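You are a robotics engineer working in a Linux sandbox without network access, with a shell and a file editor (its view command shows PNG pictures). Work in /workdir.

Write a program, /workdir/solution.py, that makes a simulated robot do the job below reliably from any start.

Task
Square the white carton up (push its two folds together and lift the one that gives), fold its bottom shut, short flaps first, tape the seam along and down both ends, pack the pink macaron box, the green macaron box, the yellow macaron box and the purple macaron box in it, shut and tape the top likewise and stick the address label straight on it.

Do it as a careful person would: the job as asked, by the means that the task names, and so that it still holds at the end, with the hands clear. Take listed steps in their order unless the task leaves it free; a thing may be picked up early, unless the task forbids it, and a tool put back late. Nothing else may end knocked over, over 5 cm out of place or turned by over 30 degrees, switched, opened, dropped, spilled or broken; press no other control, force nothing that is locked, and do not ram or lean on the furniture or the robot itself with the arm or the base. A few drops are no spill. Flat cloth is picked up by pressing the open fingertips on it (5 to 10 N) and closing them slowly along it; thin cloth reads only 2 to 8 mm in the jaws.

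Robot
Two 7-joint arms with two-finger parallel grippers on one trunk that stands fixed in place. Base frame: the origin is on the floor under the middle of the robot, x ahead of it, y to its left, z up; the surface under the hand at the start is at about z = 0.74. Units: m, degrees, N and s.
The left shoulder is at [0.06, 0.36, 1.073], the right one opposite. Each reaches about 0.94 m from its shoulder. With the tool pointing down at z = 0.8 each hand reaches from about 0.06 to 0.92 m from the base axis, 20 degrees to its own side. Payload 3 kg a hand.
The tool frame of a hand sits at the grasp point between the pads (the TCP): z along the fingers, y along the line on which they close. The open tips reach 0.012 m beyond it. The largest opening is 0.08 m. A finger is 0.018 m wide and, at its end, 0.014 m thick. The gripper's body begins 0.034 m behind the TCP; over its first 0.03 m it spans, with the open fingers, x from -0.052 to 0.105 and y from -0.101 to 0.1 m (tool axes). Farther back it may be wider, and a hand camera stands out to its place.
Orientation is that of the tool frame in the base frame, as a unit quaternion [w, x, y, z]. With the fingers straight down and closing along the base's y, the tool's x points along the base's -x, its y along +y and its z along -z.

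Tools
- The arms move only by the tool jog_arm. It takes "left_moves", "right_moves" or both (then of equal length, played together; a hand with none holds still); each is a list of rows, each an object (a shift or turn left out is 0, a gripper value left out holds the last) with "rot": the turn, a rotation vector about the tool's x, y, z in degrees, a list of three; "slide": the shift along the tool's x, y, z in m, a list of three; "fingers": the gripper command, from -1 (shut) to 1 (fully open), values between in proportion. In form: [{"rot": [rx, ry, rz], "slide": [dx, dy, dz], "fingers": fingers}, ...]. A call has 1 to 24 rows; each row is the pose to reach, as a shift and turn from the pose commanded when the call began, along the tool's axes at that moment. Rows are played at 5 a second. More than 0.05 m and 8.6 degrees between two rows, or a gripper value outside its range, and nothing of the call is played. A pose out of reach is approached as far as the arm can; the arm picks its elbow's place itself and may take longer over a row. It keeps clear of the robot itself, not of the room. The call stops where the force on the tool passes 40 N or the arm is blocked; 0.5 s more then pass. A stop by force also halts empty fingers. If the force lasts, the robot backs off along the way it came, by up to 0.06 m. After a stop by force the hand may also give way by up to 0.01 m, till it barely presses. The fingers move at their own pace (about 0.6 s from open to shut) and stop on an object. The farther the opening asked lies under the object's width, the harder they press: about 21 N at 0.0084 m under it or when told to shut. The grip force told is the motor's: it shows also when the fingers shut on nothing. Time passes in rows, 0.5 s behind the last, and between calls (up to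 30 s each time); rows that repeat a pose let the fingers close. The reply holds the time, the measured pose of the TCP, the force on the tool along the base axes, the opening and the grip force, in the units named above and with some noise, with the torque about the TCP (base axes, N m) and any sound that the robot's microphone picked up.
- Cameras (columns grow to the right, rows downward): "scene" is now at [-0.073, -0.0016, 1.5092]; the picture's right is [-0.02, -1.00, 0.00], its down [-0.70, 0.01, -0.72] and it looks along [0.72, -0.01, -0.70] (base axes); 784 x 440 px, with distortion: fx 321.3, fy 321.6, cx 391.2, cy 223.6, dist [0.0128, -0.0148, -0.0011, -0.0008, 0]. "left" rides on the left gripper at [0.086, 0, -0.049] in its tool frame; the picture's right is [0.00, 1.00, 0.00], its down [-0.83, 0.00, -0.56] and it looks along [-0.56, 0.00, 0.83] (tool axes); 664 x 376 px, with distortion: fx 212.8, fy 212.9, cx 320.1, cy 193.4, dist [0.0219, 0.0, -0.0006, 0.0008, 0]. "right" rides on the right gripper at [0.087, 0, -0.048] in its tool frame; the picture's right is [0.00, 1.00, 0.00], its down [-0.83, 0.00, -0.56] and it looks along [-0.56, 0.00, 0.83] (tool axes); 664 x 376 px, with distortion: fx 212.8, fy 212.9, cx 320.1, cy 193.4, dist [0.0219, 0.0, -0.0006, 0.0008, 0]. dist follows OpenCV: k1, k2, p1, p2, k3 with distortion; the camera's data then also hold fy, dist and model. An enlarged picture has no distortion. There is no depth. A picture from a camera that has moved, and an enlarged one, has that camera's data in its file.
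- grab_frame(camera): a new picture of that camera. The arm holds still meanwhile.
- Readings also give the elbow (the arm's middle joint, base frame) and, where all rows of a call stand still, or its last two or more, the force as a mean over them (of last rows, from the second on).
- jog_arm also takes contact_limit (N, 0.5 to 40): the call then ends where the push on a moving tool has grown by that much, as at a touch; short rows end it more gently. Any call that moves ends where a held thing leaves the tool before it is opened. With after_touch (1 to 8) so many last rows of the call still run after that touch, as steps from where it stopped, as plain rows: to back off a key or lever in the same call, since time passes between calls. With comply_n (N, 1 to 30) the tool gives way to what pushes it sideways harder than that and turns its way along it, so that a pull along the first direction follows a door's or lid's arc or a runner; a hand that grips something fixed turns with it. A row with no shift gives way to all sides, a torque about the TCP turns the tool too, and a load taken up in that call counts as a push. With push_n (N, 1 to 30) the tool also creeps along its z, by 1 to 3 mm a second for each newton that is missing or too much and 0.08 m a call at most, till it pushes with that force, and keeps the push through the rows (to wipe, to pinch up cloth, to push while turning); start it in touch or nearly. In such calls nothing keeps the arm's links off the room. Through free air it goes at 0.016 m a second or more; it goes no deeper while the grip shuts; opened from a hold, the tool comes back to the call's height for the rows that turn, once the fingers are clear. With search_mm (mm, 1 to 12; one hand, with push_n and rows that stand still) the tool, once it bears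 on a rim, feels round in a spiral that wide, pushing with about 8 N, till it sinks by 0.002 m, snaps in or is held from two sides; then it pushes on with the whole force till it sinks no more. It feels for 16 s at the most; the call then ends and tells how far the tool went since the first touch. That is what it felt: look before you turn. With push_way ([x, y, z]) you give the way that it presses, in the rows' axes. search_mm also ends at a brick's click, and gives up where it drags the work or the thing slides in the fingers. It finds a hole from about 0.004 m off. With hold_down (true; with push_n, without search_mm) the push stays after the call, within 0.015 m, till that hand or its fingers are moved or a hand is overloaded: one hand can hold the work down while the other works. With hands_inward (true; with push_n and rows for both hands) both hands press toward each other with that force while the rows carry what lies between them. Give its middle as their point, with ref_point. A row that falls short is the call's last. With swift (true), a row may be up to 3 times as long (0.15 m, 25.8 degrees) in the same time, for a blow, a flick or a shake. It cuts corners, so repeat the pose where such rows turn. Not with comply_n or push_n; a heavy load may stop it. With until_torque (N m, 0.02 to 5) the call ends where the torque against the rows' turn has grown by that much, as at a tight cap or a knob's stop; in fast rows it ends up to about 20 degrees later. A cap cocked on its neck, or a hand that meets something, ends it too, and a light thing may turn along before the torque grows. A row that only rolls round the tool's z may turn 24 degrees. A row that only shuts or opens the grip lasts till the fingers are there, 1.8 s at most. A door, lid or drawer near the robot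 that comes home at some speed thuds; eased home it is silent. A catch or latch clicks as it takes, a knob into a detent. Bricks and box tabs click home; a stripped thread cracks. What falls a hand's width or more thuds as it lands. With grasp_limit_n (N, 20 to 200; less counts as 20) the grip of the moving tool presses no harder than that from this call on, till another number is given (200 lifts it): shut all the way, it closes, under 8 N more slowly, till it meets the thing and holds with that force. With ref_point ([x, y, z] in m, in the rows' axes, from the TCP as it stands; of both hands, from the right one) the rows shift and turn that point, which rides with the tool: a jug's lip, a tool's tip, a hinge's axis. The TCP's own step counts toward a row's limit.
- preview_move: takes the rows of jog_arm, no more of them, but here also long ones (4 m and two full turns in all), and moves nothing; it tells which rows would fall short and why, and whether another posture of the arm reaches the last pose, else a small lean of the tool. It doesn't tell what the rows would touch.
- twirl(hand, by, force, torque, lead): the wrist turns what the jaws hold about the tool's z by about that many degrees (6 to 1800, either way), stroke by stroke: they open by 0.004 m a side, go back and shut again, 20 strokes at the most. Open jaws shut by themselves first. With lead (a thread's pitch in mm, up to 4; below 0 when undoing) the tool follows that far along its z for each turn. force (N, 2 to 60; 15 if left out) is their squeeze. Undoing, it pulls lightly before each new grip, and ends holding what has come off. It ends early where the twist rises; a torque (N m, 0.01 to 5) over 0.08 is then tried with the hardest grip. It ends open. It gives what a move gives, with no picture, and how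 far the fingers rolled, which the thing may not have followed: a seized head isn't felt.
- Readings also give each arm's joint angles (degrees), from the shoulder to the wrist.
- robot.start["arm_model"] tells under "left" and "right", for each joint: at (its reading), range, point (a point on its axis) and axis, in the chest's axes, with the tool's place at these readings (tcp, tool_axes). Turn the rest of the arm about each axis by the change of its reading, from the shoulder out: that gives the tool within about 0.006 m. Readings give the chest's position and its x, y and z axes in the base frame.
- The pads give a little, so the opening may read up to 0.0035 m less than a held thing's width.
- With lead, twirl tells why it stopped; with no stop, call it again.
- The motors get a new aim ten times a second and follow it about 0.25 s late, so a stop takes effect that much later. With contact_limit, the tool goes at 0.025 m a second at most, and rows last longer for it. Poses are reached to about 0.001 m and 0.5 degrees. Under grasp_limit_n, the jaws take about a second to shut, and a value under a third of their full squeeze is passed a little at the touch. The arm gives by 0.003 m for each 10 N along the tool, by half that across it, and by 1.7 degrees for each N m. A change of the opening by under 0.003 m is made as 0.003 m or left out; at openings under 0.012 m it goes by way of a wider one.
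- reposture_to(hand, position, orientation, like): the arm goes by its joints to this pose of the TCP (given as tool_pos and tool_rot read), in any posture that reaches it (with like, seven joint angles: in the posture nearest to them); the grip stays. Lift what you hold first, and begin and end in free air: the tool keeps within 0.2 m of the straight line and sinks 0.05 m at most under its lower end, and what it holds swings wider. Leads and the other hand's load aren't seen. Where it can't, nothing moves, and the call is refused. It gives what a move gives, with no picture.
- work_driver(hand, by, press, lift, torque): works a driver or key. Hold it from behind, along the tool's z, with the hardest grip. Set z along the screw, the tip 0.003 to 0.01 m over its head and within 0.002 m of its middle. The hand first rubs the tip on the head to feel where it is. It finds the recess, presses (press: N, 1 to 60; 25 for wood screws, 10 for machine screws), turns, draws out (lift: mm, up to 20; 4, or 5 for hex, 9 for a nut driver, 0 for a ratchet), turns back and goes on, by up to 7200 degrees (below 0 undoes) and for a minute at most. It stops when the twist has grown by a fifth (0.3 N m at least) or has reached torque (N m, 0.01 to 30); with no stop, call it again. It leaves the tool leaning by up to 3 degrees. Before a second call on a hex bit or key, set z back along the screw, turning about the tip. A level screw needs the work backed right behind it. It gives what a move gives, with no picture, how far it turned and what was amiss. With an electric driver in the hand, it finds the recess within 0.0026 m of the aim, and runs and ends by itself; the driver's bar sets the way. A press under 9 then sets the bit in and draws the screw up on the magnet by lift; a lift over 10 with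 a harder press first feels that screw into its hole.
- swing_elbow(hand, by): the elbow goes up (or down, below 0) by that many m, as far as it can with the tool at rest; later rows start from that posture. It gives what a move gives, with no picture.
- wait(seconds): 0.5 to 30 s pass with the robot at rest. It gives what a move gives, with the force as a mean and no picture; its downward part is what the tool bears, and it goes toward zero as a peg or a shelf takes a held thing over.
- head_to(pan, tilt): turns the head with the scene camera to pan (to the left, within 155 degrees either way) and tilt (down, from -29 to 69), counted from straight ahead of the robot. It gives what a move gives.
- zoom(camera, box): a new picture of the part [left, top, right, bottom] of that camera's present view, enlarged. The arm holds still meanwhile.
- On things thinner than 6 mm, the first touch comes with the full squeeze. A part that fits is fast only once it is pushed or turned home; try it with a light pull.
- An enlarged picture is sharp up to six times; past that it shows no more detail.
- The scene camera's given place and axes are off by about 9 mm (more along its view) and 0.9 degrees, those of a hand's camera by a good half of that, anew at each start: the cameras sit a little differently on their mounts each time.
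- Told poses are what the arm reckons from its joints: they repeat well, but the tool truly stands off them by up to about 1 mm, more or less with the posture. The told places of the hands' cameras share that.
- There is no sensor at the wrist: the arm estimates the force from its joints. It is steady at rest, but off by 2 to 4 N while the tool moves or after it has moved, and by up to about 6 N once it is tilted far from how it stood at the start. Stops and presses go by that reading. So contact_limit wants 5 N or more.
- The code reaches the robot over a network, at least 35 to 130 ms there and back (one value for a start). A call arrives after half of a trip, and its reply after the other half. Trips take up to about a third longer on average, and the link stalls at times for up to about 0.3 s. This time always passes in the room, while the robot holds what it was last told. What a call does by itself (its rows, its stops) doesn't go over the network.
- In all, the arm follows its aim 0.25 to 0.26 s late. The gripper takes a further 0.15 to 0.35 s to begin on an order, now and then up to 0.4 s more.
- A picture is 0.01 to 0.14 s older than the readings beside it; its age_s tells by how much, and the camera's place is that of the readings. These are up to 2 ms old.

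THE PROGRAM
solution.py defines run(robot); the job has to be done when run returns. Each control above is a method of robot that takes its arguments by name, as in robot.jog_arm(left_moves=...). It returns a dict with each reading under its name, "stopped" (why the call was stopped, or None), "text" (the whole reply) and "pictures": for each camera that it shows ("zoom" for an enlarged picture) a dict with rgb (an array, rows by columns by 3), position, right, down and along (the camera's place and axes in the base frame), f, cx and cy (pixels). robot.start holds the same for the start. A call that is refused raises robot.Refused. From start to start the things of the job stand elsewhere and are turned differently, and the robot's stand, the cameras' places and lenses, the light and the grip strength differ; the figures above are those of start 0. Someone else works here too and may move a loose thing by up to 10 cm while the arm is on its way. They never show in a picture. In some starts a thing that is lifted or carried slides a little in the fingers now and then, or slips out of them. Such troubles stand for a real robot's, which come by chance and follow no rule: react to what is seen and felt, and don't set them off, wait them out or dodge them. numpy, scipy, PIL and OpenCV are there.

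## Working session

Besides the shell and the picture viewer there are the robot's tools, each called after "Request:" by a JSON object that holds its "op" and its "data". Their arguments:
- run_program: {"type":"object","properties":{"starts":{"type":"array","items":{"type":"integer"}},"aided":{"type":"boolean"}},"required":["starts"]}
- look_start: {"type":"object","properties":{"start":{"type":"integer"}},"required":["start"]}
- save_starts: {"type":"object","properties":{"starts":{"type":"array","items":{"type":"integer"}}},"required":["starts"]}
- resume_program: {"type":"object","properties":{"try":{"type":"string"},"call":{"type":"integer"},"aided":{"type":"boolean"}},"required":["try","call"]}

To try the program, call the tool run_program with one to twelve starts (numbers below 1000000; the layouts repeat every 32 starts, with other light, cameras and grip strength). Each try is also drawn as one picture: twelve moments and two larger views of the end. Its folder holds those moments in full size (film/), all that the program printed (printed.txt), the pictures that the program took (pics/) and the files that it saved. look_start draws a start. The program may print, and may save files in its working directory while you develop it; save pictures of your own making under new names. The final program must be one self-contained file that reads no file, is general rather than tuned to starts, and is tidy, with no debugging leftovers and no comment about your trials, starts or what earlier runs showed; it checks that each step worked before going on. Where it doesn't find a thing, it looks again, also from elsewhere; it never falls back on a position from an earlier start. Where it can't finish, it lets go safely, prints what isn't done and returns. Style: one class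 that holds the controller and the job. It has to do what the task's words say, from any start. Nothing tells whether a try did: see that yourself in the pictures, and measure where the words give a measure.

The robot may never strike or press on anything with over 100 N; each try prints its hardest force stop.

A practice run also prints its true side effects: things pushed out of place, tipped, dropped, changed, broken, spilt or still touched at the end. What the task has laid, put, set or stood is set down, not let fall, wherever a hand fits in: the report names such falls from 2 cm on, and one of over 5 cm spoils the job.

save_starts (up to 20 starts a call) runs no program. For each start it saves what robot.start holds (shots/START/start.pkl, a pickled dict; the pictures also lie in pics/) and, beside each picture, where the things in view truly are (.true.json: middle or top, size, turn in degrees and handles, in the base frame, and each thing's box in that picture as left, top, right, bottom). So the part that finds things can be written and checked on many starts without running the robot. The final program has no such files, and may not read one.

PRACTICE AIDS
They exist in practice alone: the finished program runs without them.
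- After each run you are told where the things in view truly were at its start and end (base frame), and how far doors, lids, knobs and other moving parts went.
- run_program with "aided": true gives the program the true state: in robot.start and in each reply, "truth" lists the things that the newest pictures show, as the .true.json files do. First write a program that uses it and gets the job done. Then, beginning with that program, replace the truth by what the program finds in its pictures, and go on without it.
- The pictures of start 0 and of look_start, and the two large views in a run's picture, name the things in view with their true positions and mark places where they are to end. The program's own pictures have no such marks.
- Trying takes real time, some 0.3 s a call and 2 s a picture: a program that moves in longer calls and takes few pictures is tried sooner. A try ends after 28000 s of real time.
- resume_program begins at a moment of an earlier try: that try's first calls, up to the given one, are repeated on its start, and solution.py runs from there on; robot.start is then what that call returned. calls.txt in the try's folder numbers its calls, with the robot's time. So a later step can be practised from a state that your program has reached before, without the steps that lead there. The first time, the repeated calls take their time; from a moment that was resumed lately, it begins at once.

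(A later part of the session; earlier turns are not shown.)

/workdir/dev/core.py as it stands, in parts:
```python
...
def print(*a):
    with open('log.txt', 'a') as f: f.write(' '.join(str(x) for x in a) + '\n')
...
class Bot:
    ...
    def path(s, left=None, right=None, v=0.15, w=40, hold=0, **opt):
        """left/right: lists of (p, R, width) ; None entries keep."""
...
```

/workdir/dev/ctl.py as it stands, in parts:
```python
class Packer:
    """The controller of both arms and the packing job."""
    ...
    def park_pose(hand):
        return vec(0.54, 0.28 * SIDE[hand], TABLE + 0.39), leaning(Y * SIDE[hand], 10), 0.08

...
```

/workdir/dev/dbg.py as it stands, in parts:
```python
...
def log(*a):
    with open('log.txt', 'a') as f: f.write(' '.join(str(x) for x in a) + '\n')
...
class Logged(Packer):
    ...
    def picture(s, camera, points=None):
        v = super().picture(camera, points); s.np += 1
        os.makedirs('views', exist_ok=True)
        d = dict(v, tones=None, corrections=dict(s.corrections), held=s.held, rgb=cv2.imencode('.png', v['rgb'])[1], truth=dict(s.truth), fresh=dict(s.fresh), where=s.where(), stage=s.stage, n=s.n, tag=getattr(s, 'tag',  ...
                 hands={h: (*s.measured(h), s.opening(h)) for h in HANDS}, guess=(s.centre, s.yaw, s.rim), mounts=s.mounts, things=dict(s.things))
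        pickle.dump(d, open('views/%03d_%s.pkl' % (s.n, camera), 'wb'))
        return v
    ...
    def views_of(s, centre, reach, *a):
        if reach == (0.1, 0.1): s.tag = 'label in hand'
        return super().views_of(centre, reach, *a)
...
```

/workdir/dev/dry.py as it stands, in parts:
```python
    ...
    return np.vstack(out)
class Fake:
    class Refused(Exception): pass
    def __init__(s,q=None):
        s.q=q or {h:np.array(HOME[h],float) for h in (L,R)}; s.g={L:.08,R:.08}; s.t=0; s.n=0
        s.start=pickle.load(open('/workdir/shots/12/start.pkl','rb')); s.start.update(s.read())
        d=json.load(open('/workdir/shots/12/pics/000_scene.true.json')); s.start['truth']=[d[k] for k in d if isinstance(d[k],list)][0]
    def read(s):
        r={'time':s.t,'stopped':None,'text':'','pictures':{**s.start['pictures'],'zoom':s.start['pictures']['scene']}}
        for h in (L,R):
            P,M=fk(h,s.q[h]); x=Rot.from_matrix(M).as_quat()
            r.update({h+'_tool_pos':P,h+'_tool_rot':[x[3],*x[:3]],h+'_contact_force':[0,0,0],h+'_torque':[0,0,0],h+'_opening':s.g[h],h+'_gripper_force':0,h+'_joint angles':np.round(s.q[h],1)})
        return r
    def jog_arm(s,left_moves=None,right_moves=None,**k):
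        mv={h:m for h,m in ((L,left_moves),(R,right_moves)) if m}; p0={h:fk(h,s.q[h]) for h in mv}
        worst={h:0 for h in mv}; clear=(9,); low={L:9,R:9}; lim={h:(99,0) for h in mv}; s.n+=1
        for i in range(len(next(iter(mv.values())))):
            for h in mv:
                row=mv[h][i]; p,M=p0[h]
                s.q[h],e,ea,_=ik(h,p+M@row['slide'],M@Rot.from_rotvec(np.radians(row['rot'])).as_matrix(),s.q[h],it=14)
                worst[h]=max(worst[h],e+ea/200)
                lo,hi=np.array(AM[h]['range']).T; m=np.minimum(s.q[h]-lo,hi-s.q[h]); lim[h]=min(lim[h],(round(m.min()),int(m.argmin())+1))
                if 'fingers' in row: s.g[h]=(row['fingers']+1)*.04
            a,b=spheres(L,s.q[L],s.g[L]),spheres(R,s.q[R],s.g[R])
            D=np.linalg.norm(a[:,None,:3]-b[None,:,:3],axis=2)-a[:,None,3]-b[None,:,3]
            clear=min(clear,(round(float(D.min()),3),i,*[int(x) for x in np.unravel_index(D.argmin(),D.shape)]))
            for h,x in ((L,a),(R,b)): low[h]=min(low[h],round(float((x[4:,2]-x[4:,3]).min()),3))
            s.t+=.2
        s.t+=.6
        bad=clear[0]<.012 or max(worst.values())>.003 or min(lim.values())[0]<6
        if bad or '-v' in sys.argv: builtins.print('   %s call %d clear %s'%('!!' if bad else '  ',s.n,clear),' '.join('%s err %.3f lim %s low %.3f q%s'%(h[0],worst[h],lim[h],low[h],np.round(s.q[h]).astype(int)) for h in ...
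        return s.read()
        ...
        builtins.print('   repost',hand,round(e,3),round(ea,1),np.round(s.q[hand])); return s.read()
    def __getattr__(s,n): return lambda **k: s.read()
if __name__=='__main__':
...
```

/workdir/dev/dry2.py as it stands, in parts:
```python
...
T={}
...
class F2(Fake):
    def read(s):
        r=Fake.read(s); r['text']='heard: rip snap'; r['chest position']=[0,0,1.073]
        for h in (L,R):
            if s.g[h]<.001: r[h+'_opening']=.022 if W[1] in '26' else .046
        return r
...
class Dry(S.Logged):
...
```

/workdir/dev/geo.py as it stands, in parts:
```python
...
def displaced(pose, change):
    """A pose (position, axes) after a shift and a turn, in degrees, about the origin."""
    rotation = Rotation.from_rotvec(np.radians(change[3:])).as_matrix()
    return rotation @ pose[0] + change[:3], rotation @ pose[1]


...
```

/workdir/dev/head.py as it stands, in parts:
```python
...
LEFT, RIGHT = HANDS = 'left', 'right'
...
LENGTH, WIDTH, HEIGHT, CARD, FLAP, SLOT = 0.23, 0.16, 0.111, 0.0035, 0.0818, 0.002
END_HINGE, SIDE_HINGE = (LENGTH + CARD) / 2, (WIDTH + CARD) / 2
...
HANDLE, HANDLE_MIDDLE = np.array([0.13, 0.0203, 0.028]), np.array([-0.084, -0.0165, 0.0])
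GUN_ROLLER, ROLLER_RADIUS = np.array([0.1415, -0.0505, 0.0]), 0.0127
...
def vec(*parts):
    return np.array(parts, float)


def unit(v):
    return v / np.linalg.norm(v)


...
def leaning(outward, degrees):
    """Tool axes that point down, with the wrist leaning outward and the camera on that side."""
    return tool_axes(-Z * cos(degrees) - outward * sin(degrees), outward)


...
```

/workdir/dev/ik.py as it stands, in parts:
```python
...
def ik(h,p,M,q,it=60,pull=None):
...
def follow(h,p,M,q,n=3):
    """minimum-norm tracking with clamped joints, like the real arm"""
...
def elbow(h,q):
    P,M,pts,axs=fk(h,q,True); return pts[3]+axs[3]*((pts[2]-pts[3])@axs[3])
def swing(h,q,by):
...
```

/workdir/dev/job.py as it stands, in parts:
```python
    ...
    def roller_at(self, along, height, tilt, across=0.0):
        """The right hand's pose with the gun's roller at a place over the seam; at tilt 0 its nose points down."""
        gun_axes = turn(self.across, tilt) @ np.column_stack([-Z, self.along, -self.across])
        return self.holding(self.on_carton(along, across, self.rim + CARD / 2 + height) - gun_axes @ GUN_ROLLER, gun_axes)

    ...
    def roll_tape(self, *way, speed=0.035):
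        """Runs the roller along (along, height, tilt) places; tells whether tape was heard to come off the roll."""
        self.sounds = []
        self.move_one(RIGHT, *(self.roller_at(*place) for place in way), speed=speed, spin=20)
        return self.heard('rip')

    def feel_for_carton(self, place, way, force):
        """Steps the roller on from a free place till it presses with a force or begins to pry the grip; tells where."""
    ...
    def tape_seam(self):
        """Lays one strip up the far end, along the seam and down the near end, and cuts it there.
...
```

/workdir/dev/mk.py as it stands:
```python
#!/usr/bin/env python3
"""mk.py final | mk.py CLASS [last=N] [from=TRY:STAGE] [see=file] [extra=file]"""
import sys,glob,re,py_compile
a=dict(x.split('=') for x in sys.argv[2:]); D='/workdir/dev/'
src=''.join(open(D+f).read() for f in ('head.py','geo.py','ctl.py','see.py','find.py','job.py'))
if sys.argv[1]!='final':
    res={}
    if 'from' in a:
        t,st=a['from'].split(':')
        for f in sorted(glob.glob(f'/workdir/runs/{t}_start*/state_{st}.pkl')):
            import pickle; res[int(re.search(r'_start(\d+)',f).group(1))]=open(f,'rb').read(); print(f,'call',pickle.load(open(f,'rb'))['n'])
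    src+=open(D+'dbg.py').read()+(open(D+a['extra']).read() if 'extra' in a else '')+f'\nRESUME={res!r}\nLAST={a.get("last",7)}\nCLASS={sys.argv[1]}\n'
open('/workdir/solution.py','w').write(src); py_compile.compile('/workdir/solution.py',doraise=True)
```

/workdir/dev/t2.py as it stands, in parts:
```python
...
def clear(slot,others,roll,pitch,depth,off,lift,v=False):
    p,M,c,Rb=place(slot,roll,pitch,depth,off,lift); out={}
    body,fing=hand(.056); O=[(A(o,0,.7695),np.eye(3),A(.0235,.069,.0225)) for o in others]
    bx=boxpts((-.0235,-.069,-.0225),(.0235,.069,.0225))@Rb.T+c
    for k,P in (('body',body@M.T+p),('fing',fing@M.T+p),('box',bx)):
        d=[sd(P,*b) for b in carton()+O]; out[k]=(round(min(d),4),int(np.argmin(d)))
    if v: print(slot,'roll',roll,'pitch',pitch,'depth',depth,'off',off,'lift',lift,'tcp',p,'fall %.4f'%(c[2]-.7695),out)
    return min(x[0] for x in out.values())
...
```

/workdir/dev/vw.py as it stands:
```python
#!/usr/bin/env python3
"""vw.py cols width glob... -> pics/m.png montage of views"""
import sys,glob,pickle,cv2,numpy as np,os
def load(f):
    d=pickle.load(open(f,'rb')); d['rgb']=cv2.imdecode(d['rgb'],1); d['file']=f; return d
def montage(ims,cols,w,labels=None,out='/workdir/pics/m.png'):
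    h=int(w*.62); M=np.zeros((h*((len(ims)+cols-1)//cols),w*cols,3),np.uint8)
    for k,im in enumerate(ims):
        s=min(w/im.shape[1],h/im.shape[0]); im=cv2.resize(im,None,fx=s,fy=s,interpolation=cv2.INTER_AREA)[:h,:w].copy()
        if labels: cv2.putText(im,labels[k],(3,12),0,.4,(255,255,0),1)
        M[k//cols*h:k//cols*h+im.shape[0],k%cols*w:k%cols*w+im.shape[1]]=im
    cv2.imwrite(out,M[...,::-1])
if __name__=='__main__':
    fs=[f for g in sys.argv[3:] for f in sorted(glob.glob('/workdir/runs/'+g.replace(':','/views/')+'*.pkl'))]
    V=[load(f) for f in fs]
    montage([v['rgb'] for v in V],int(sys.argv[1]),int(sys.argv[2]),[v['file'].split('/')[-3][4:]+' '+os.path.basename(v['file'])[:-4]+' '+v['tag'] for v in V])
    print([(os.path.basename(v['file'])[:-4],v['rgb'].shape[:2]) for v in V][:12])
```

```bash
cd /workdir/dev; python3 - <<'E'
s=open('dry.py').read()
s=s.replace("s.q[h],e,ea,_=ik(h,p+M@row['slide'],M@Rot.from_rotvec(np.radians(row['rot'])).as_matrix(),s.q[h],it=14)","s.q[h],e,ea,_=follow(h,p+M@row['slide'],M@Rot.from_rotvec(np.radians(row['rot'])).as_matrix(),s.q[h])")
s=s.replace("            s.t+=.2\n","            s.t+=.2; wall=min(wall,(round(float((b[:,1]-b[:,3]).min()-s.wall),3),int((b[:,1]-b[:,3]).argmin())),(round(float(elbow(R,s.q[R])[1]-.09-s.wall),3),99))\n")
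s=s.replace("worst={h:0 for h in mv};","wall=(9,); worst={h:0 for h in mv};")
s=s.replace("bad=clear[0]<.012 or","s.worst=[min(s.worst[0],wall[0]),max(s.worst[1],*worst.values()),min(s.worst[2],min(lim.values())),min(s.worst[3],clear[0])]\n        bad=wall[0]<.012 or clear[0]<.012 or")
s=s.replace("'   %s call %d clear %s'%('!!' if bad else '  ',s.n,clear)","'   %s call %d clear %s wall %s el %s'%('!!' if bad else '  ',s.n,clear,wall,np.round(elbow(R,s.q[R])*1000).astype(int))")
s=s.replace("class Fake:\n","class Fake:\n    wall=-.55; worst=[9,0,(99,0),9]\n")
s=s.replace("h+'_joint angles':np.round(s.q[h],1)","h+'_joint angles':np.round(s.q[h],1),h+'_elbow':elbow(h,s.q[h])")
s=s.replace("    def __getattr__","    def swing_elbow(s,hand,by):\n        s.q[hand]=swing(hand,s.q[hand],by)\n        if '-v' in sys.argv: builtins.print('   swing',round(by,3),np.round(s.q[hand]),np.round(elbow(hand,s.q[hand])*1000))\n        return s.read()\n    def __getattr__")
open('dry.py','w').write(s)
E
cat > dry3.py <<'E'
"""taping only: dry3.py x rim(B/T) far [-v] [y=..] [yaw=..]"""
import sys; ARG=sys.argv[1:]; sys.argv=[sys.argv[0],'0']+[a for a in ARG if a=='-v']
exec(open('/workdir/dev/dry2.py').read().split("f=F2(")[0])
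def tape(x,rim,y=.02,yaw=-23,gun=(.66,-.25,0),far=60,quiet=True):
    f=F2({h:np.array(S.PARK_JOINTS,float) for h in (L,R)}); f.start['truth']=list(T.values())
    for h in (L,R): f.q[h]=ik(h,*S.Packer.park_pose(h)[:2],f.q[h],it=100)[0]
    f.start.update(f.read()); P=Dry(f); P.stage='2'; P.rim={'B':S.RIM_BOTTOM_UP,'T':S.RIM_UPRIGHT}[rim]; P.centre=S.vec(x,y,0); P.yaw=yaw
    P.things={'gun':(S.vec(*gun[:2],0),gun[2])}; P.table_side=-.54; P.free_depth=lambda r:x+(.312 if far==60 else .29)
    import io,contextlib
    try:
        with contextlib.redirect_stdout(io.StringIO() if quiet else sys.stdout): P.tape_seam()
    except RuntimeError as e: builtins.print('ERR',e)
    return f.worst
if __name__=='__main__':
    kw={k:eval(v) for k,v in (a.split('=') for a in ARG if '=' in a)}
    if ARG[0]=='all':
        for x in (.47,.51,.55,.585):
            builtins.print(x,*[(r,tape(x,r,**kw)) for r in 'BT'])
    else: builtins.print(tape(float(ARG[0]),ARG[1],quiet=False,**kw))
E
./mk.py Logged; time python3 dry3.py .517 B -v | cut -c1-210 | grep -v "^2 [a-z_]*:[0-9]*<[a-z_]*:[0-9]* *call.*l err" | sed -E 's/clear \([^)]*\)//; s/low [0-9.]+//' | cut -c1-170
```

```text
2 take_gun:922<bring_gun:937 call 3  wall (0.103, 99) el [ 266 -335 1325] r err 0.000 lim (50, 4)  q[  5  25   4 111   1  58   8]
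2 take_gun:925<bring_gun:937 call 4  wall (0.127, 99) el [ 295 -332 1298] r err 0.000 lim (62, 4)  q[  6  32   3 111   0  51   8]
2 take_gun:926<bring_gun:937 call 5  wall (0.129, 99) el [ 315 -329 1274] r err 0.000 lim (62, 2)  q[  6  37   3 110   0  46   8]
2 take_hold:607<take_gun:926 call 6  wall (0.131, 99) el [ 315 -329 1274] r err 0.000 lim (62, 2)  q[  6  37   3 110   0  46   8]
2 bring_gun:940<tape_seam:1014 call 7  wall (0.129, 99) el [ 300 -331 1293] r err 0.000 lim (63, 2)  q[  6  33   3 111   0  50   9]
2 bring_gun:941<tape_seam:1014 call 8  wall (0.121, 99) el [ 223 -339 1355] r err 0.000 lim (62, 4)  q[  5  16   4 107   1  72   9]
2 bring_gun:942<tape_seam:1014 call 9  wall (0.057, 21) el [ 166 -370 1382] r err 0.000 lim (47, 4)  q[-11   4   7 127 103  87  48]
2 bring_gun:942<tape_seam:1014 call 10  wall (0.086, 21) el [ 230 -339 1351] r err 0.000 lim (39, 5)  q[  0  17  15 112 125  68  48]
2 tape_seam:1015<tape:11 call 11  wall (0.111, 99) el [ 346 -349 1230] r err 0.000 lim (29, 7)  q[ -2  47  15  93 125  63  86]
2 roll_tape:974<feel_for_carton:43 call 12  wall (0.111, 99) el [ 346 -349 1230] r err 0.000 lim (33, 7)  q[ -2  47  15  93 125  63  86]
2 roll_tape:974<feel_for_carton:43 call 13  wall (0.111, 99) el [ 342 -349 1237] r err 0.000 lim (34, 7)  q[ -2  46  15  96 126  63  85]
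2 roll_tape:974<tape_end:994 call 14  wall (0.111, 99) el [ 326 -349 1262] r err 0.000 lim (31, 7)  q[ -2  40  16  97 125  61  88]
2 roll_tape:974<round_corner:1002 call 15  wall (0.111, 99) el [ 258 -341 1332] r err 0.000 lim (30, 7)  q[ -1  23  16 111 126  68  55]
2 roll_tape:974<round_corner:1002 call 16  wall (0.119, 99) el [ 219 -336 1357] r err 0.000 lim (37, 5)  q[  0  15  16 119 127  71  38]
2 roll_tape:974<feel_for_carton:43 call 17  wall (0.125, 99) el [ 212 -335 1361] r err 0.000 lim (37, 5)  q[  1  14  17 121 127  71  36]
2 roll_tape:974<feel_for_carton:43 call 18  wall (0.125, 99) el [ 218 -335 1358] r err 0.000 lim (37, 5)  q[  1  15  16 121 127  72  35]
2 roll_tape:974<tape_seam:1020 call 19  wall (0.126, 99) el [ 155 -325 1384] r err 0.000 lim (29, 5)  q[  4   4  20 135 135  73  23]
2 roll_tape:974<tape_seam:1022 call 22  wall (0.136, 99) el [  43 -321 1397] r err 0.000 lim (10, 5)  q[ 14 -14  31 152 154  70   5]
2 roll_tape:974<round_corner:1002 !! call 23  wall (0.136, 99) el [  28 -307 1394] r err 0.000 lim (1, 5)  q[ 16 -13  47 156 163  68 -43]
2 roll_tape:974<round_corner:1002 !! call 24  wall (0.155, 99) el [ 119 -279 1384] r err 0.002 lim (0, 5)  q[ 11   5  55 155 164  68 -84]
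2 roll_tape:974<feel_for_carton:43 !! call 25  wall (0.183, 99) el [ 129 -277 1381] r err 0.000 lim (0, 5)  q[ 11   7  55 154 164  69 -86]
2 roll_tape:974<feel_for_carton:43 !! call 26  wall (0.181, 99) el [ 131 -279 1381] r err 0.000 lim (1, 5)  q[ 10   7  54 154 162  69 -85]
2 roll_tape:974<tape_end:994 !! call 27  wall (0.181, 99) el [ 198 -267 1354] r err 0.000 lim (2, 5)  q[ 12  19  49 153 158  72 -94]
2 roll_tape:974<cut_tape:1038 !! call 28  wall (0.171, 99) el [ 100 -289 1389] r err 0.000 lim (4, 5)  q[  3  -1  56 156 160  76 -47]
2 tape_seam:1025<tape:11 !! call 29  wall (0.126, 99) el [ -13 -334 1390] r err 0.000 lim (0, 5)  q[ 19 -23  35 154 162  64   5]
2 tape_seam:1026<tape:11 call 30  wall (0.11, 99) el [  -6 -350 1393] r err 0.000 lim (7, 5)  q[  8 -26  13 155 134  72  39]
2 put_down:655<tape_seam:1027 call 31  wall (0.102, 99) el [ 213 -348 1362] r err 0.000 lim (19, 4)  q[  1  13   6 104  14  82  12]
2 put_down:655<tape_seam:1027 call 32  wall (0.114, 99) el [ 276 -338 1317] r err 0.000 lim (63, 4)  q[  4  27   5 111   0  55   9]
2 put_down:658<tape_seam:1027 call 33  wall (0.123, 99) el [ 310 -334 1282] r err 0.000 lim (63, 2)  q[  4  36   5 111  -1  48   9]
2 put_down:659<tape_seam:1027 call 34  wall (0.127, 99) el [ 317 -333 1273] r err 0.000 lim (61, 2)  q[  4  38   5 110  -1  46   9]
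2 release:648<put_down:660 call 35  wall (0.127, 99) el [ 317 -333 1273] r err 0.000 lim (61, 2)  q[  4  38   5 110  -1  46   9]
2 release:650<put_down:660 call 36  wall (0.124, 99) el [ 302 -336 1291] r err 0.000 lim (62, 2)  q[  4  33   5 108  -1  52   9]
[0.057, np.float64(0.002071588933140102), (0, 5), 0.026]
real	0m1.329s
user	0m1.490s
sys	0m0.043s
```

```bash
cd /workdir/dev; python3 - <<'E'
s=open('dry3.py').read()
s=s.replace("far=60,quiet=True):","far=60,quiet=True,q3=0):")
s=s.replace("    f.start.update(f.read());","    f.q[R]=ik(R,*S.Packer.park_pose(R)[:2],f.q[R]+[-q3,0,q3,0,0,0,0],it=100)[0]\n    f.start.update(f.read());")
s=s.replace("builtins.print(x,*[(r,tape(x,r,**kw)) for r in 'BT'])","builtins.print(x,*['%s wall %.3f err %.3f lim %s clear %.3f |'%(r,*tape(x,r,**kw)) for r in 'BT'])")
open('dry3.py','w').write(s)
E
for q in -30 -15 0 15; do echo q3=$q; python3 dry3.py all q3=$q; done
```

```text
q3=-30
ERR the right hand fell short of its goal
ERR the right hand fell short of its goal
0.47 B wall -0.179 err 0.298 lim (0, 1) clear 0.026 | T wall -0.177 err 0.280 lim (0, 1) clear 0.028 |
ERR the right hand fell short of its goal
0.51 B wall -0.164 err 0.299 lim (0, 1) clear 0.026 | T wall 0.057 err 0.000 lim (0, 5) clear 0.026 |
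0.55 B wall 0.057 err 0.000 lim (4, 5) clear 0.026 | T wall 0.057 err 0.000 lim (5, 5) clear 0.026 |
0.585 B wall 0.057 err 0.000 lim (9, 5) clear 0.026 | T wall 0.057 err 0.000 lim (10, 5) clear 0.026 |
q3=-15
ERR the right hand fell short of its goal
ERR the right hand fell short of its goal
0.47 B wall -0.179 err 0.298 lim (0, 1) clear 0.026 | T wall -0.177 err 0.280 lim (0, 1) clear 0.028 |
ERR the right hand fell short of its goal
0.51 B wall -0.164 err 0.299 lim (0, 1) clear 0.026 | T wall 0.057 err 0.000 lim (1, 5) clear 0.026 |
0.55 B wall 0.057 err 0.000 lim (4, 5) clear 0.026 | T wall 0.057 err 0.000 lim (7, 5) clear 0.026 |
0.585 B wall 0.057 err 0.000 lim (9, 5) clear 0.026 | T wall 0.057 err 0.000 lim (11, 5) clear 0.026 |
q3=0
ERR the right hand fell short of its goal
ERR the right hand fell short of its goal
0.47 B wall -0.179 err 0.298 lim (0, 1) clear 0.026 | T wall -0.177 err 0.280 lim (0, 1) clear 0.028 |
ERR the right hand fell short of its goal
0.51 B wall -0.164 err 0.299 lim (0, 1) clear 0.026 | T wall 0.057 err 0.000 lim (0, 5) clear 0.026 |
0.55 B wall 0.057 err 0.000 lim (5, 5) clear 0.026 | T wall 0.057 err 0.000 lim (6, 5) clear 0.026 |
0.585 B wall 0.057 err 0.000 lim (10, 5) clear 0.026 | T wall 0.057 err 0.000 lim (11, 5) clear 0.026 |
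q3=15
ERR the right hand fell short of its goal
ERR the right hand fell short of its goal
0.47 B wall -0.179 err 0.298 lim (0, 1) clear 0.026 | T wall -0.177 err 0.280 lim (0, 1) clear 0.028 |
ERR the right hand fell short of its goal
0.51 B wall -0.164 err 0.299 lim (0, 1) clear 0.026 | T wall 0.051 err 0.000 lim (0, 5) clear 0.026 |
0.55 B wall 0.052 err 0.000 lim (1, 5) clear 0.026 | T wall 0.044 err 0.000 lim (4, 5) clear 0.026 |
0.585 B wall 0.046 err 0.000 lim (7, 5) clear 0.026 | T wall 0.037 err 0.000 lim (11, 5) clear 0.026 |
```

```bash
cd /workdir/dev; cat > t25.py <<'E'
import sys; sys.argv=['x']
exec(open('/workdir/dev/dry3.py').read().split("if __name__")[0])
np.set_printoptions(suppress=True,linewidth=200)
def setup(x,rim,y=.02,yaw=-23):
    P=S.Packer.__new__(S.Packer); P.rim=rim; P.centre=S.vec(x,y,0); P.yaw=yaw
    point,tool=S.vec(-0.039,S.HANDLE_MIDDLE[1],0.004),S.leaning(-S.X,-14); P.held=dict(pose=(-tool.T@point,tool.T)); return P
SH=np.array([.06,-.36,1.073])
def swivel(q):
    P,M=fk(R,q); w=P-M[:,2]*.21; ax=unit(w-SH); up=unit(S.Z-ax*ax[2]); rt=np.cross(ax,up); e=elbow(R,q)-SH
    return np.degrees(np.arctan2(e@rt,e@up))
def setsw(q,goal):
    p,M=fk(R,q)
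    for _ in range(400):
        P,Mc,pts,axs=fk(R,q,True); J=np.vstack([np.cross(axs,P-pts).T,.3*axs.T]); n=np.linalg.svd(J)[2][-1]
        q1=min((follow(R,p,M,q+s*n*1.,1)[0] for s in (1,-1)),key=lambda c:abs(swivel(c)-goal))
        if abs(swivel(q1)-goal)>=abs(swivel(q)-goal): break
        q=q1
    return q
e=.1185; r=.02
PATH=[(e+.013,-.05,60),(e+.013,-.004,60),(e+.014,.014,32),(e-.006,.013,3),(.03,.013,-5),(-.03,.013,-8),(-.09,.013,-12),(-e,.013,-18),(-e-.014,.014,-40),(-e-.018,.007,-63),(-e-.02,-.008,-86),(-e-.013,-.05,-86),(-e-.013,-.05,-60),(-e-.013,-.05,-34),(-e-.04,-.05,-40),(-e-.05,.04,-20)]
def run(x,rim,sw,show=True,**k):
    P=setup(x,rim,**k); q=ik(R,*P.roller_at(*PATH[0])[:2],[-2,47,15,93,125,63,86],100)[0]; out=[]
    for i,pl in enumerate(PATH):
        p,M,_=P.roller_at(*pl); q,er,_,_=follow(R,p,M,q,10); s0=swivel(q)
        if i in sw: q=setsw(q,sw[i])
        out.append((q[4],elbow(R,q)[1],er,abs(q[0])))
        if show: print(i,pl[2],'sw %.0f->%.0f'%(s0,swivel(q)),np.round(q).astype(int),np.round(elbow(R,q)*1000).astype(int),'%.3f'%er)
    out=np.array(out); return 'q5 %.0f y %.3f err %.3f q1 %.0f'%(out[:,0].max(),out[:,1].min(),out[:,2].max(),out[:,3].max())
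if __name__=='__main__':
    print(run(.49,.8528,{i:20 for i in range(16)}))
    print(run(.49,.8528,{0:10,4:22,7:35}))
E
python3 t25.py
```

```text
0 60 sw 9->20 [-14  56  28  96 119  61  74] [ 364 -393 1188] 0.000
1 60 sw 19->20 [-16  51  31  99 119  59  76] [ 350 -398 1217] 0.000
2 32 sw 16->20 [-22  39  38 110 119  62  51] [ 311 -407 1277] 0.000
3 3 sw 15->20 [-31  29  50 124 120  66  20] [ 265 -409 1323] 0.000
4 -5 sw 14->20 [-40  23  66 138 128  68   4] [ 228 -405 1349] 0.000
5 -8 sw 15->20 [-47  21  78 146 135  68  -4] [ 209 -401 1361] 0.000
6 -12 sw 17->20 [-51  21  90 152 143  69 -14] [ 195 -396 1368] 0.000
7 -18 sw 19->20 [-52  20  96 155 148  70 -22] [ 187 -389 1372] 0.000
8 -40 sw 11->20 [-41  20  95 157 154  71 -49] [ 190 -365 1373] 0.000
9 -63 sw 17->20 [-12  20  72 157 158  74 -75] [ 206 -310 1361] 0.000
10 -86 sw 29->20 [  21   27   43  153  160   78 -100] [ 222 -237 1328] 0.000
11 -86 sw 25->20 [  30   33   31  150  157   84 -101] [ 238 -206 1299] 0.000
12 -60 sw 15->20 [ 10  25  47 155 154  82 -74] [ 232 -269 1335] 0.000
13 -34 sw 14->20 [-12  21  61 156 150  81 -44] [ 225 -321 1352] 0.000
14 -40 sw 22->20 [ -4  22  59 157 155  82 -53] [ 221 -300 1351] 0.000
15 -20 sw 25->20 [-61  22 114 157 158  67 -28] [ 169 -400 1378] 0.000
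q5 160 y -0.409 err 0.000 q1 61
0 60 sw 9->10 [ -3  53  16  97 125  67  78] [ 361 -356 1201] 0.000
1 60 sw 9->9 [ -4  47  17 100 126  66  80] [ 345 -357 1232] 0.000
2 32 sw 7->7 [ -4  33  17 111 127  71  56] [ 300 -351 1294] 0.000
3 3 sw 5->5 [ -1  20  18 126 128  77  26] [ 244 -338 1342] 0.000
4 -5 sw 3->22 [-43  26  68 138 127  66   3] [ 233 -415 1344] 0.000
5 -8 sw 18->18 [-46  20  77 146 136  70  -3] [ 204 -393 1365] 0.000
6 -12 sw 15->15 [-52  15  91 152 145  72 -10] [ 175 -374 1378] 0.000
7 -18 sw 15->35 [-49  35  91 153 144  62 -33] [ 241 -443 1332] 0.000
8 -40 sw 26->26 [-40  26  92 157 152  68 -53] [ 215 -383 1360] 0.000
9 -63 sw 20->20 [-12  21  72 157 158  74 -76] [ 208 -311 1360] 0.000
10 -86 sw 29->29 [  10   33   52  152  156   75 -107] [ 263 -260 1309] 0.000
11 -86 sw 33->33 [  13   42   44  149  151   78 -111] [ 294 -245 1270] 0.000
12 -60 sw 31->31 [ -3  34  57 154 149  77 -81] [ 276 -302 1311] 0.000
13 -34 sw 29->29 [-21  30  67 155 146  76 -51] [ 261 -355 1331] 0.000
14 -40 sw 31->31 [-14  31  67 156 150  78 -61] [ 265 -334 1326] 0.000
15 -20 sw 34->34 [-51  35 102 156 154  61 -39] [ 226 -439 1343] 0.000
q5 158 y -0.443 err 0.000 q1 52
```

```bash
cd /workdir/dev; cat > t26.py <<'E'
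exec(open('/workdir/dev/t25.py').read().split("if __name__")[0])
def ev(x,rim,near,sw=10,**k):
    P=setup(x,rim,**k); path=[(a,h,max(t,near)) for a,h,t in PATH]; q=setsw(ik(R,*P.roller_at(*path[0])[:2],[-2,47,15,93,125,63,86],100)[0],sw); o=[]
    for pl in path:
        q,er,_,_=follow(R,*P.roller_at(*pl)[:2],q,8); o.append((q[4],q[3],-elbow(R,q)[1],er))
    m=np.max(o,axis=0); return '%3.0f/%3.0f/%.2f%s'%(*m[:3],'!' if m[3]>.002 else ' ')
for near in (-86,-76):
  for yaw in (-23,-15,-8):
    for y in (.02,.07,.12):
        print(near,yaw,y,*[ev(x,.9315,near,y=y,yaw=yaw) for x in (.47,.49,.51,.53,.56)])
# depth
for yaw in (-23,-15,-8):
  for t in (45,50,60):
    P=setup(0,.8528,yaw=yaw); p,M,_=P.roller_at(e+.023,-.05,t)
    pts=np.array([(a,b,c) for a in (-.02,.02) for b in (-.1,.1) for c in (-.034,-.107)]+[(.108,s*.013,c) for s in (1,-1) for c in (-.047,-.08)]+[(.12,0,.03)])@M.T+p
    print(yaw,t,np.round((pts[:,0]-(pts[:,2]-.74)*.577).max(),3),end=' | ')
E
python3 t26.py
```

```text
Traceback (most recent call last):
  File "/workdir/dev/t26.py", line 1, in <module>
    exec(open('/workdir/dev/t25.py').read().split("if __name__")[0])
    ~~~~^^^^^^^^^^^^^^^^^^^^^^^^^^^^^^^^^^^^^^^^^^^^^^^^^^^^^^^^^^^^
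  File "<string>", line 2
    exec(open('/workdir/dev/dry3.py').read().split("
                                                   ^
SyntaxError: unterminated string literal (detected at line 2)
```

```bash
cd /workdir/dev; sed -i '1s/.*/exec(open("\/workdir\/dev\/t25.py").read().rsplit("if __name__",1)[0])/' t26.py; time python3 t26.py
```

```text
-86 -23 0.02 164/159/0.51  164/158/0.52  164/158/0.36! 162/156/0.36  158/153/0.35 
-86 -23 0.07 164/150/0.46! 164/149/0.47! 164/149/0.42! 164/147/0.33  160/145/0.33 
-86 -23 0.12 164/141/0.42! 164/140/0.42! 164/139/0.40! 164/138/0.35  163/136/0.31 
-86 -15 0.02 164/167/0.35  160/165/0.35  155/164/0.35  151/162/0.35  147/159/0.35 
-86 -15 0.07 163/158/0.33  159/157/0.33  156/155/0.33  153/153/0.32  150/150/0.33 
-86 -15 0.12 163/149/0.32  161/148/0.31  158/146/0.31  155/144/0.31  152/142/0.31 
-86 -8 0.02 155/172/0.34  148/170/0.34  143/168/0.34  140/166/0.34  137/162/0.35 
-86 -8 0.07 153/163/0.33  149/162/0.32  146/160/0.32  144/158/0.33  143/155/0.35 
-86 -8 0.12 154/154/0.32  151/153/0.31  149/151/0.31  147/150/0.32  134/141/0.47 
-76 -23 0.02 164/159/0.50! 164/158/0.51  164/157/0.39  162/156/0.36  158/153/0.35 
-76 -23 0.07 164/150/0.46! 164/149/0.47! 164/149/0.42! 164/147/0.33  160/145/0.33 
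-76 -23 0.12 164/141/0.41! 164/140/0.42! 164/139/0.40! 164/138/0.34  163/136/0.31 
-76 -15 0.02 164/167/0.35  160/165/0.35  155/164/0.35  151/162/0.35  146/159/0.35 
-76 -15 0.07 163/158/0.33  159/157/0.33  156/155/0.33  153/153/0.32  149/150/0.33 
-76 -15 0.12 163/149/0.32  161/148/0.31  158/146/0.31  155/144/0.31  152/142/0.31 
-76 -8 0.02 155/172/0.34  149/170/0.34  144/168/0.34  140/166/0.34  137/163/0.35 
-76 -8 0.07 153/163/0.33  149/162/0.33  146/160/0.32  144/158/0.33  143/155/0.35 
-76 -8 0.12 153/154/0.32  151/153/0.31  148/151/0.31  147/150/0.32  135/141/0.47 
-23 45 0.265 | -23 50 0.279 | -23 60 0.303 | -15 45 0.288 | -15 50 0.302 | -15 60 0.325 | -8 45 0.302 | -8 50 0.316 | -8 60 0.339 | 
real	0m9.174s
user	0m9.312s
sys	0m0.060s
```

```bash
cd /workdir/dev; cat x4.py | head -30; grep -n "^340\|^339\|^ *340" /workdir/runs/033_start0/calls.txt | cut -c1-200; cat > x5.py <<'E'

class Exp(Logged):
    def run(s):
        point, tool = vec(-0.039, HANDLE_MIDDLE[1], 0.004), leaning(-X, -14)
        s.held = dict(hand=RIGHT, pose=(-tool.T @ point, tool.T), home=None, colour='red', middle=HANDLE_MIDDLE, size=HANDLE)
        s.centre, s.yaw = vec(.588, .021, 0), -23
        end = END_HINGE + CARD / 2
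        for across, pitch in ((0, 0), (-.013, 0), (0, 3.5)):
            if pitch: s.held['pose'] = displaced(s.held['pose'], vec(0, 0, 0, 0, pitch, 0))
            low = s.feel_for_carton((end - 0.006, ROLLER_RADIUS + 0.007, 3, across), (0, -1), 8)[1]
            ok = s.roll_tape((0.06, low, -2, across)); log('RESULT', across, pitch, low, ok)
            if ok: break
            s.roll_tape((0.06, ROLLER_RADIUS + 0.007, -2, across))
        s.roll_tape((0.0, low, -5, across))
        s.picture('left'); s.views_of(s.centre, (.2, .2), ['scene'], 1.)
E
./mk.py Exp from=033:6 extra=x5.py
```

```text
class Exp(Logged):
    def tape_seam(s):
        s.n = 111
        for k in range(9):
            s.move_one(RIGHT, s.shifted(RIGHT, Z * .005 - s.along * (.001 if k == 0 else 0)), speed=.02)
        s.move_one(RIGHT, s.shifted(RIGHT, s.along * .01), speed=.02)
        for k in range(6): s.move_one(RIGHT, s.shifted(RIGHT, Z * .015), speed=.03)
        s.views_of(s.on_carton(.12), (.1, .1), ['scene'], s.rim + .1)
339:339 635.5 s jog_arm
340:340 635.6 s zoom
/workdir/runs/033_start0/state_6.pkl call 303
/workdir/runs/033_start2/state_6.pkl call 287
```

Request:
{"op": "resume_program", "data": {"try": "033_start0", "call": 339, "aided": true}}

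```text
start 0: the program ran to its end; ended at 647 s after 11 calls; force stops 0; side effects: pc carton front top is still touched; pc gun is still touched; picture: runs/034_start0/film.png
truly, at the start (base frame, m): white carton middle [0.615, 0.119, 0.742], turned -71.0 degrees; pink macaron box middle [0.623, 0.31, 0.762], turned -176.0 degrees; white carton inside top [0.568, 0.103, 0.823], turned -71.0 degrees; green macaron box middle [0.604, 0.462, 0.762], turned -57.0 degrees; yellow macaron box middle [0.685, -0.491, 0.762], turned -63.0 degrees; purple macaron box middle [0.852, -0.442, 0.762], turned 114.0 degrees; address label middle [0.795, 0.37, 0.815], turned -111.0 degrees; white carton back bottom flap middle [0.575, -0.063, 0.751], turned to 0.0 degrees (shut 90.0, open 0.0); red tape gun middle [0.677, -0.237, 0.769], turned -3.0 degrees; white carton back wall middle [0.667, -0.032, 0.751], turned to 178.0 degrees (shut 90.0, open 0.0); white carton front bottom flap middle [0.524, 0.088, 0.742], turned to 0.0 degrees (shut 90.0, open 0.0); white carton left bottom flap middle [0.517, 0.123, 0.748], turned to 0.0 degrees (shut 90.0, open 0.0); white carton back top flap middle [0.758, -0.002, 0.751], turned to 0.0 degrees (shut 90.0, open 0.0); rose topped shell middle [0.62, 0.755, 0.76], turned -90.0 degrees; shell saucer middle [0.62, 0.755, 0.742], turned -90.0 degrees; white carton left wall middle [0.604, 0.152, 0.748], turned to 2.0 degrees (shut 90.0, open 0.0)
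truly, at the end (base frame, m): white carton middle [0.62, 0.095, 0.797], turned -23.0 degrees; pink macaron box middle [0.672, -0.015, 0.77], turned 67.0 degrees; white carton inside top [0.588, 0.02, 0.748], turned -23.0 degrees; green macaron box middle [0.509, 0.052, 0.77], turned -113.0 degrees; address label middle [0.795, 0.37, 0.815], turned -111.0 degrees; white carton left top flap middle [0.521, 0.05, 0.849], turned to 90.0 degrees (shut 90.0, open 0.0); red tape gun middle [0.625, 0.009, 1.012], turned 13.0 degrees; white carton front top flap middle [0.604, 0.058, 0.853], turned to 90.1 degrees (shut 90.0, open 0.0); white carton left wall middle [0.483, 0.064, 0.797], turned to 87.6 degrees (shut 90.0, open 0.0); white carton back top flap middle [0.577, -0.02, 0.853], turned to 90.3 degrees (shut 90.0, open 0.0); white carton left bottom flap middle [0.521, 0.05, 0.745], turned to 89.7 degrees (shut 90.0, open 0.0); white carton back wall middle [0.561, -0.058, 0.797], turned to 92.4 degrees (shut 90.0, open 0.0); white carton front bottom flap middle [0.604, 0.058, 0.742], turned to 90.0 degrees (shut 90.0, open 0.0); white carton back bottom flap middle [0.577, -0.02, 0.742], turned to 90.0 degrees (shut 90.0, open 0.0); label feeder middle [0.82, 0.36, 0.777], turned -111.0 degrees
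truly, parts that move: white carton back bottom flap turns from 90 (shut) to 0 (open) degrees: 0 at the start, -78.4 to 90.4 on the way, 90 at the end; white carton back wall turns from 90 (shut) to 0 (open) degrees: 178 at the start, 54.4 to 178 on the way, 92.4 at the end; white carton front bottom flap turns from 90 (shut) to 0 (open) degrees: 0 at the start, -78.3 to 90.3 on the way, 90 at the end; white carton left bottom flap turns from 90 (shut) to 0 (open) degrees: 0 at the start, 0 to 122.1 on the way, 89.7 at the end; white carton back top flap turns from 90 (shut) to 0 (open) degrees: 0 at the start, -88.1 to 90.3 on the way, 90.3 at the end; white carton left wall turns from 90 (shut) to 0 (open) degrees: 2 at the start, 2 to 125.6 on the way, 87.6 at the end; white carton left top flap turns from 90 (shut) to 0 (open) degrees: 0 at the start, -97.9 to 122.4 on the way, 90 at the end; white carton front top flap turns from 90 (shut) to 0 (open) degrees: 0 at the start, -86.1 to 90.2 on the way, 90.1 at the end
```

```bash
cd /workdir/dev; cut -c1-170 /workdir/runs/034_start0/log.txt | sed 's/ | .*//'; ./vw.py 2 600 034_start0:
```

```text
resumed at 6 303
#304 t637 roll_tape:974<feel_for_carton:980 l F[0 2 6] R[730 -44 1052] F[0 4 -5] o22 T[0.9 -0.1 -0.3] g21 gun[-3 1 2] t94
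#305 t638 roll_tape:974<feel_for_carton:983 l F[0 2 6] R[730 -43 1051] F[0 4 -4] o22 T[0.8 -0. -0.3] g21 gun[-3 1 3] t94
#306 t638 roll_tape:974<feel_for_carton:983 R[730 -43 1050] F[0 4 -2] o22 T[0.8 0. -0.4] g21 gun[-3 1 3] t94
#307 t639 roll_tape:974<feel_for_carton:983 R[730 -43 1049] F[0 5 -1] o22 T[0.9 0.1 -0.4] g21 gun[-3 1 3] t94
#308 t640 roll_tape:974<feel_for_carton:983 R[730 -43 1048] F[0 4 2] o22 T[0.9 0.2 -0.4] g21 gun[-3 1 2] t94 heard: rip
#309 t641 roll_tape:974<feel_for_carton:983 R[731 -43 1048] F[0 4 5] o22 T[0.9 0.3 -0.5] g21 gun[-3 1 2] t94
#310 t641 roll_tape:974<feel_for_carton:983 R[730 -43 1047] F[0 4 6] o22 T[0.9 0.3 -0.5] g21 gun[-3 0 2] t94
#311 t644 roll_tape:974<<module>:74 R[668 -17 1050] F[1 1 6] o22 T[0.8 0.1 -0.1] g20 gun[-3 0 1] t93 heard: rip
RESULT 0 0 0.010699999999999998 True
#312 t647 roll_tape:974<<module>:74 R[604 11 1051] F[0 2 7] o22 T[0.7 -0. -0.3] g21 gun[-3 1 2] t93 heard: rip, rip
[('313_left', (377, 664)), ('314_scene', (443, 784))]
```

View /workdir/pics/m.png

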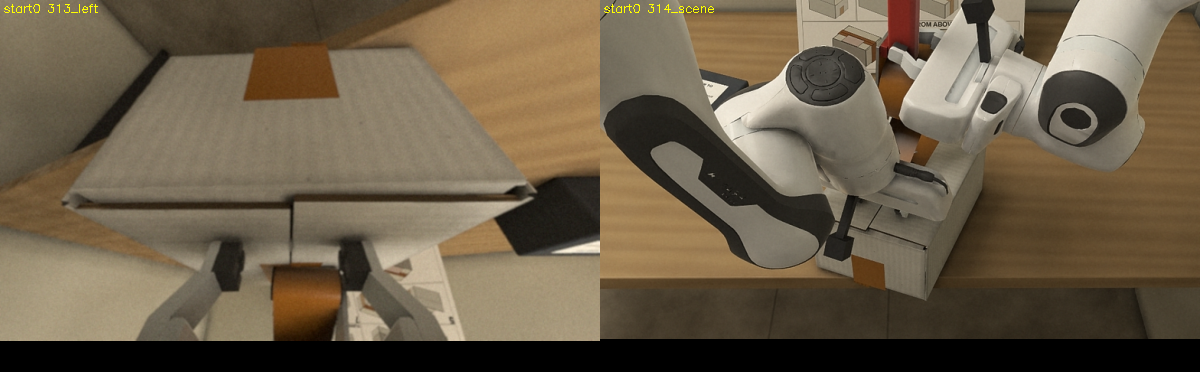

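```bash
cd /workdir/dev; cat > x5.py <<'E'

class Exp(Logged):
    def run(s):
        point, tool = vec(-0.039, HANDLE_MIDDLE[1], 0.004), leaning(-X, -14)
        s.held = dict(hand=RIGHT, pose=(-tool.T @ point, tool.T), home=None, colour='red', middle=HANDLE_MIDDLE, size=HANDLE)
        s.centre, s.yaw = vec(.588, .021, 0), -23
        end = END_HINGE + CARD / 2
        for across in (.016, .011, .007, .004, .002, 0, -.004, -.013):
            s.sounds = []
            s.roll_tape((end - 0.006, ROLLER_RADIUS + 0.007, 3, across))
            ok = s.roll_tape((end - 0.006, .0107, 3, across), (0.07, .0107, -2, across)); log('RESULT', across, ok)
            if ok: break
            s.roll_tape((0.07, ROLLER_RADIUS + 0.007, -2, across))
        s.roll_tape((0.02, .0107, -5, across))
        s.picture('left')
E
./mk.py Exp from=033:6 extra=x5.py >/dev/null
```

```text
(no output)
```

Request:
{"op": "resume_program", "data": {"try": "033_start0", "call": 339, "aided": true}}

```text
start 0: the program ran to its end; ended at 673 s after 19 calls; force stops 0; side effects: pc carton front top is still touched; pc gun is still touched; picture: runs/035_start0/film.png
truly, at the start (base frame, m): white carton middle [0.615, 0.119, 0.742], turned -71.0 degrees; pink macaron box middle [0.623, 0.31, 0.762], turned -176.0 degrees; white carton inside top [0.568, 0.103, 0.823], turned -71.0 degrees; green macaron box middle [0.604, 0.462, 0.762], turned -57.0 degrees; yellow macaron box middle [0.685, -0.491, 0.762], turned -63.0 degrees; purple macaron box middle [0.852, -0.442, 0.762], turned 114.0 degrees; address label middle [0.795, 0.37, 0.815], turned -111.0 degrees; white carton back bottom flap middle [0.575, -0.063, 0.751], turned to 0.0 degrees (shut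 90.0, open 0.0); red tape gun middle [0.677, -0.237, 0.769], turned -3.0 degrees; white carton back wall middle [0.667, -0.032, 0.751], turned to 178.0 degrees (shut 90.0, open 0.0); white carton front bottom flap middle [0.524, 0.088, 0.742], turned to 0.0 degrees (shut 90.0, open 0.0); white carton left bottom flap middle [0.517, 0.123, 0.748], turned to 0.0 degrees (shut 90.0, open 0.0); white carton back top flap middle [0.758, -0.002, 0.751], turned to 0.0 degrees (shut 90.0, open 0.0); rose topped shell middle [0.62, 0.755, 0.76], turned -90.0 degrees; shell saucer middle [0.62, 0.755, 0.742], turned -90.0 degrees; white carton left wall middle [0.604, 0.152, 0.748], turned to 2.0 degrees (shut 90.0, open 0.0)
truly, at the end (base frame, m): white carton middle [0.62, 0.095, 0.797], turned -23.0 degrees; address label middle [0.795, 0.37, 0.815], turned -111.0 degrees; white carton left top flap middle [0.521, 0.05, 0.849], turned to 90.0 degrees (shut 90.0, open 0.0); red tape gun middle [0.644, 0.001, 1.012], turned 13.0 degrees; white carton front top flap middle [0.604, 0.058, 0.853], turned to 90.0 degrees (shut 90.0, open 0.0); white carton left wall middle [0.483, 0.064, 0.797], turned to 87.6 degrees (shut 90.0, open 0.0); white carton back top flap middle [0.577, -0.02, 0.853], turned to 90.3 degrees (shut 90.0, open 0.0); white carton back wall middle [0.561, -0.058, 0.797], turned to 92.4 degrees (shut 90.0, open 0.0); white carton front bottom flap middle [0.604, 0.058, 0.742], turned to 90.0 degrees (shut 90.0, open 0.0); white carton right top flap middle [0.66, -0.012, 0.849], turned to 90.0 degrees (shut 90.0, open 0.0); white carton right wall middle [0.698, -0.027, 0.797], turned to 87.6 degrees (shut 90.0, open 0.0); label feeder middle [0.82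, 0.36, 0.777], turned -111.0 degrees
truly, parts that move: white carton back bottom flap turns from 90 (shut) to 0 (open) degrees: 0 at the start, 0 to 0 on the way, 0 at the end; white carton back wall turns from 90 (shut) to 0 (open) degrees: 178 at the start, 92.4 to 178 on the way, 92.4 at the end; white carton front bottom flap turns from 90 (shut) to 0 (open) degrees: 0 at the start, 0 to 90 on the way, 90 at the end; white carton left bottom flap turns from 90 (shut) to 0 (open) degrees: 0 at the start, 0 to 0 on the way, 0 at the end; white carton back top flap turns from 90 (shut) to 0 (open) degrees: 0 at the start, 0 to 90.3 on the way, 90.3 at the end; white carton left wall turns from 90 (shut) to 0 (open) degrees: 2 at the start, 2 to 87.6 on the way, 87.6 at the end; white carton left top flap turns from 90 (shut) to 0 (open) degrees: 89.7 at the start, 89.7 to 90 on the way, 90 at the end; white carton front top flap turns from 90 (shut) to 0 (open) degrees: 87.7 at the start, 87.4 to 90.3 on the way, 90 at the end
```

```bash
cd /workdir/dev; cut -c1-170 /workdir/runs/035_start0/log.txt | sed 's/ | .*//; s/roll_tape:974<<module>:74//' | grep -B1 RESULT | grep -v "^--"; tail -1 /workdir/runs/035_start0/log.txt | cut -c1-170
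```

```text
#305 t640  R[683 -5 1050] F[1 3 4] o22 T[0.8 0.2 -0.1] g21 gun[-2 1 2] t94
RESULT 0.016 False
#308 t646  R[681 -9 1050] F[1 3 4] o22 T[1. -0. -0.2] g21 gun[-3 1 2] t94
RESULT 0.011 False
#311 t652  R[680 -14 1050] F[0 3 4] o22 T[1.1 0.1 -0.3] g21 gun[-3 1 3] t94
RESULT 0.007 False
#314 t658  R[679 -16 1050] F[1 3 4] o22 T[0.9 0. -0.2] g21 gun[-3 0 2] t94
RESULT 0.004 False
#317 t664  R[678 -18 1050] F[0 4 4] o22 T[1.1 -0.1 -0.3] g21 gun[-3 0 2] t94
RESULT 0.002 False
#320 t670  R[677 -21 1050] F[0 3 5] o22 T[1. 0.1 -0.3] g21 gun[-3 1 2] t93 heard: rip, rip
RESULT 0 True
#321 t673 roll_tape:974<<module>:74 R[623 3 1052] F[1 2 4] o22 T[0.9 0.2 -0. ] g22 gun[-3 0 2] t93 heard: rip | btf90 bw92 fbf90 ftf90 ltf90 lw88 rtf90 rw88
```

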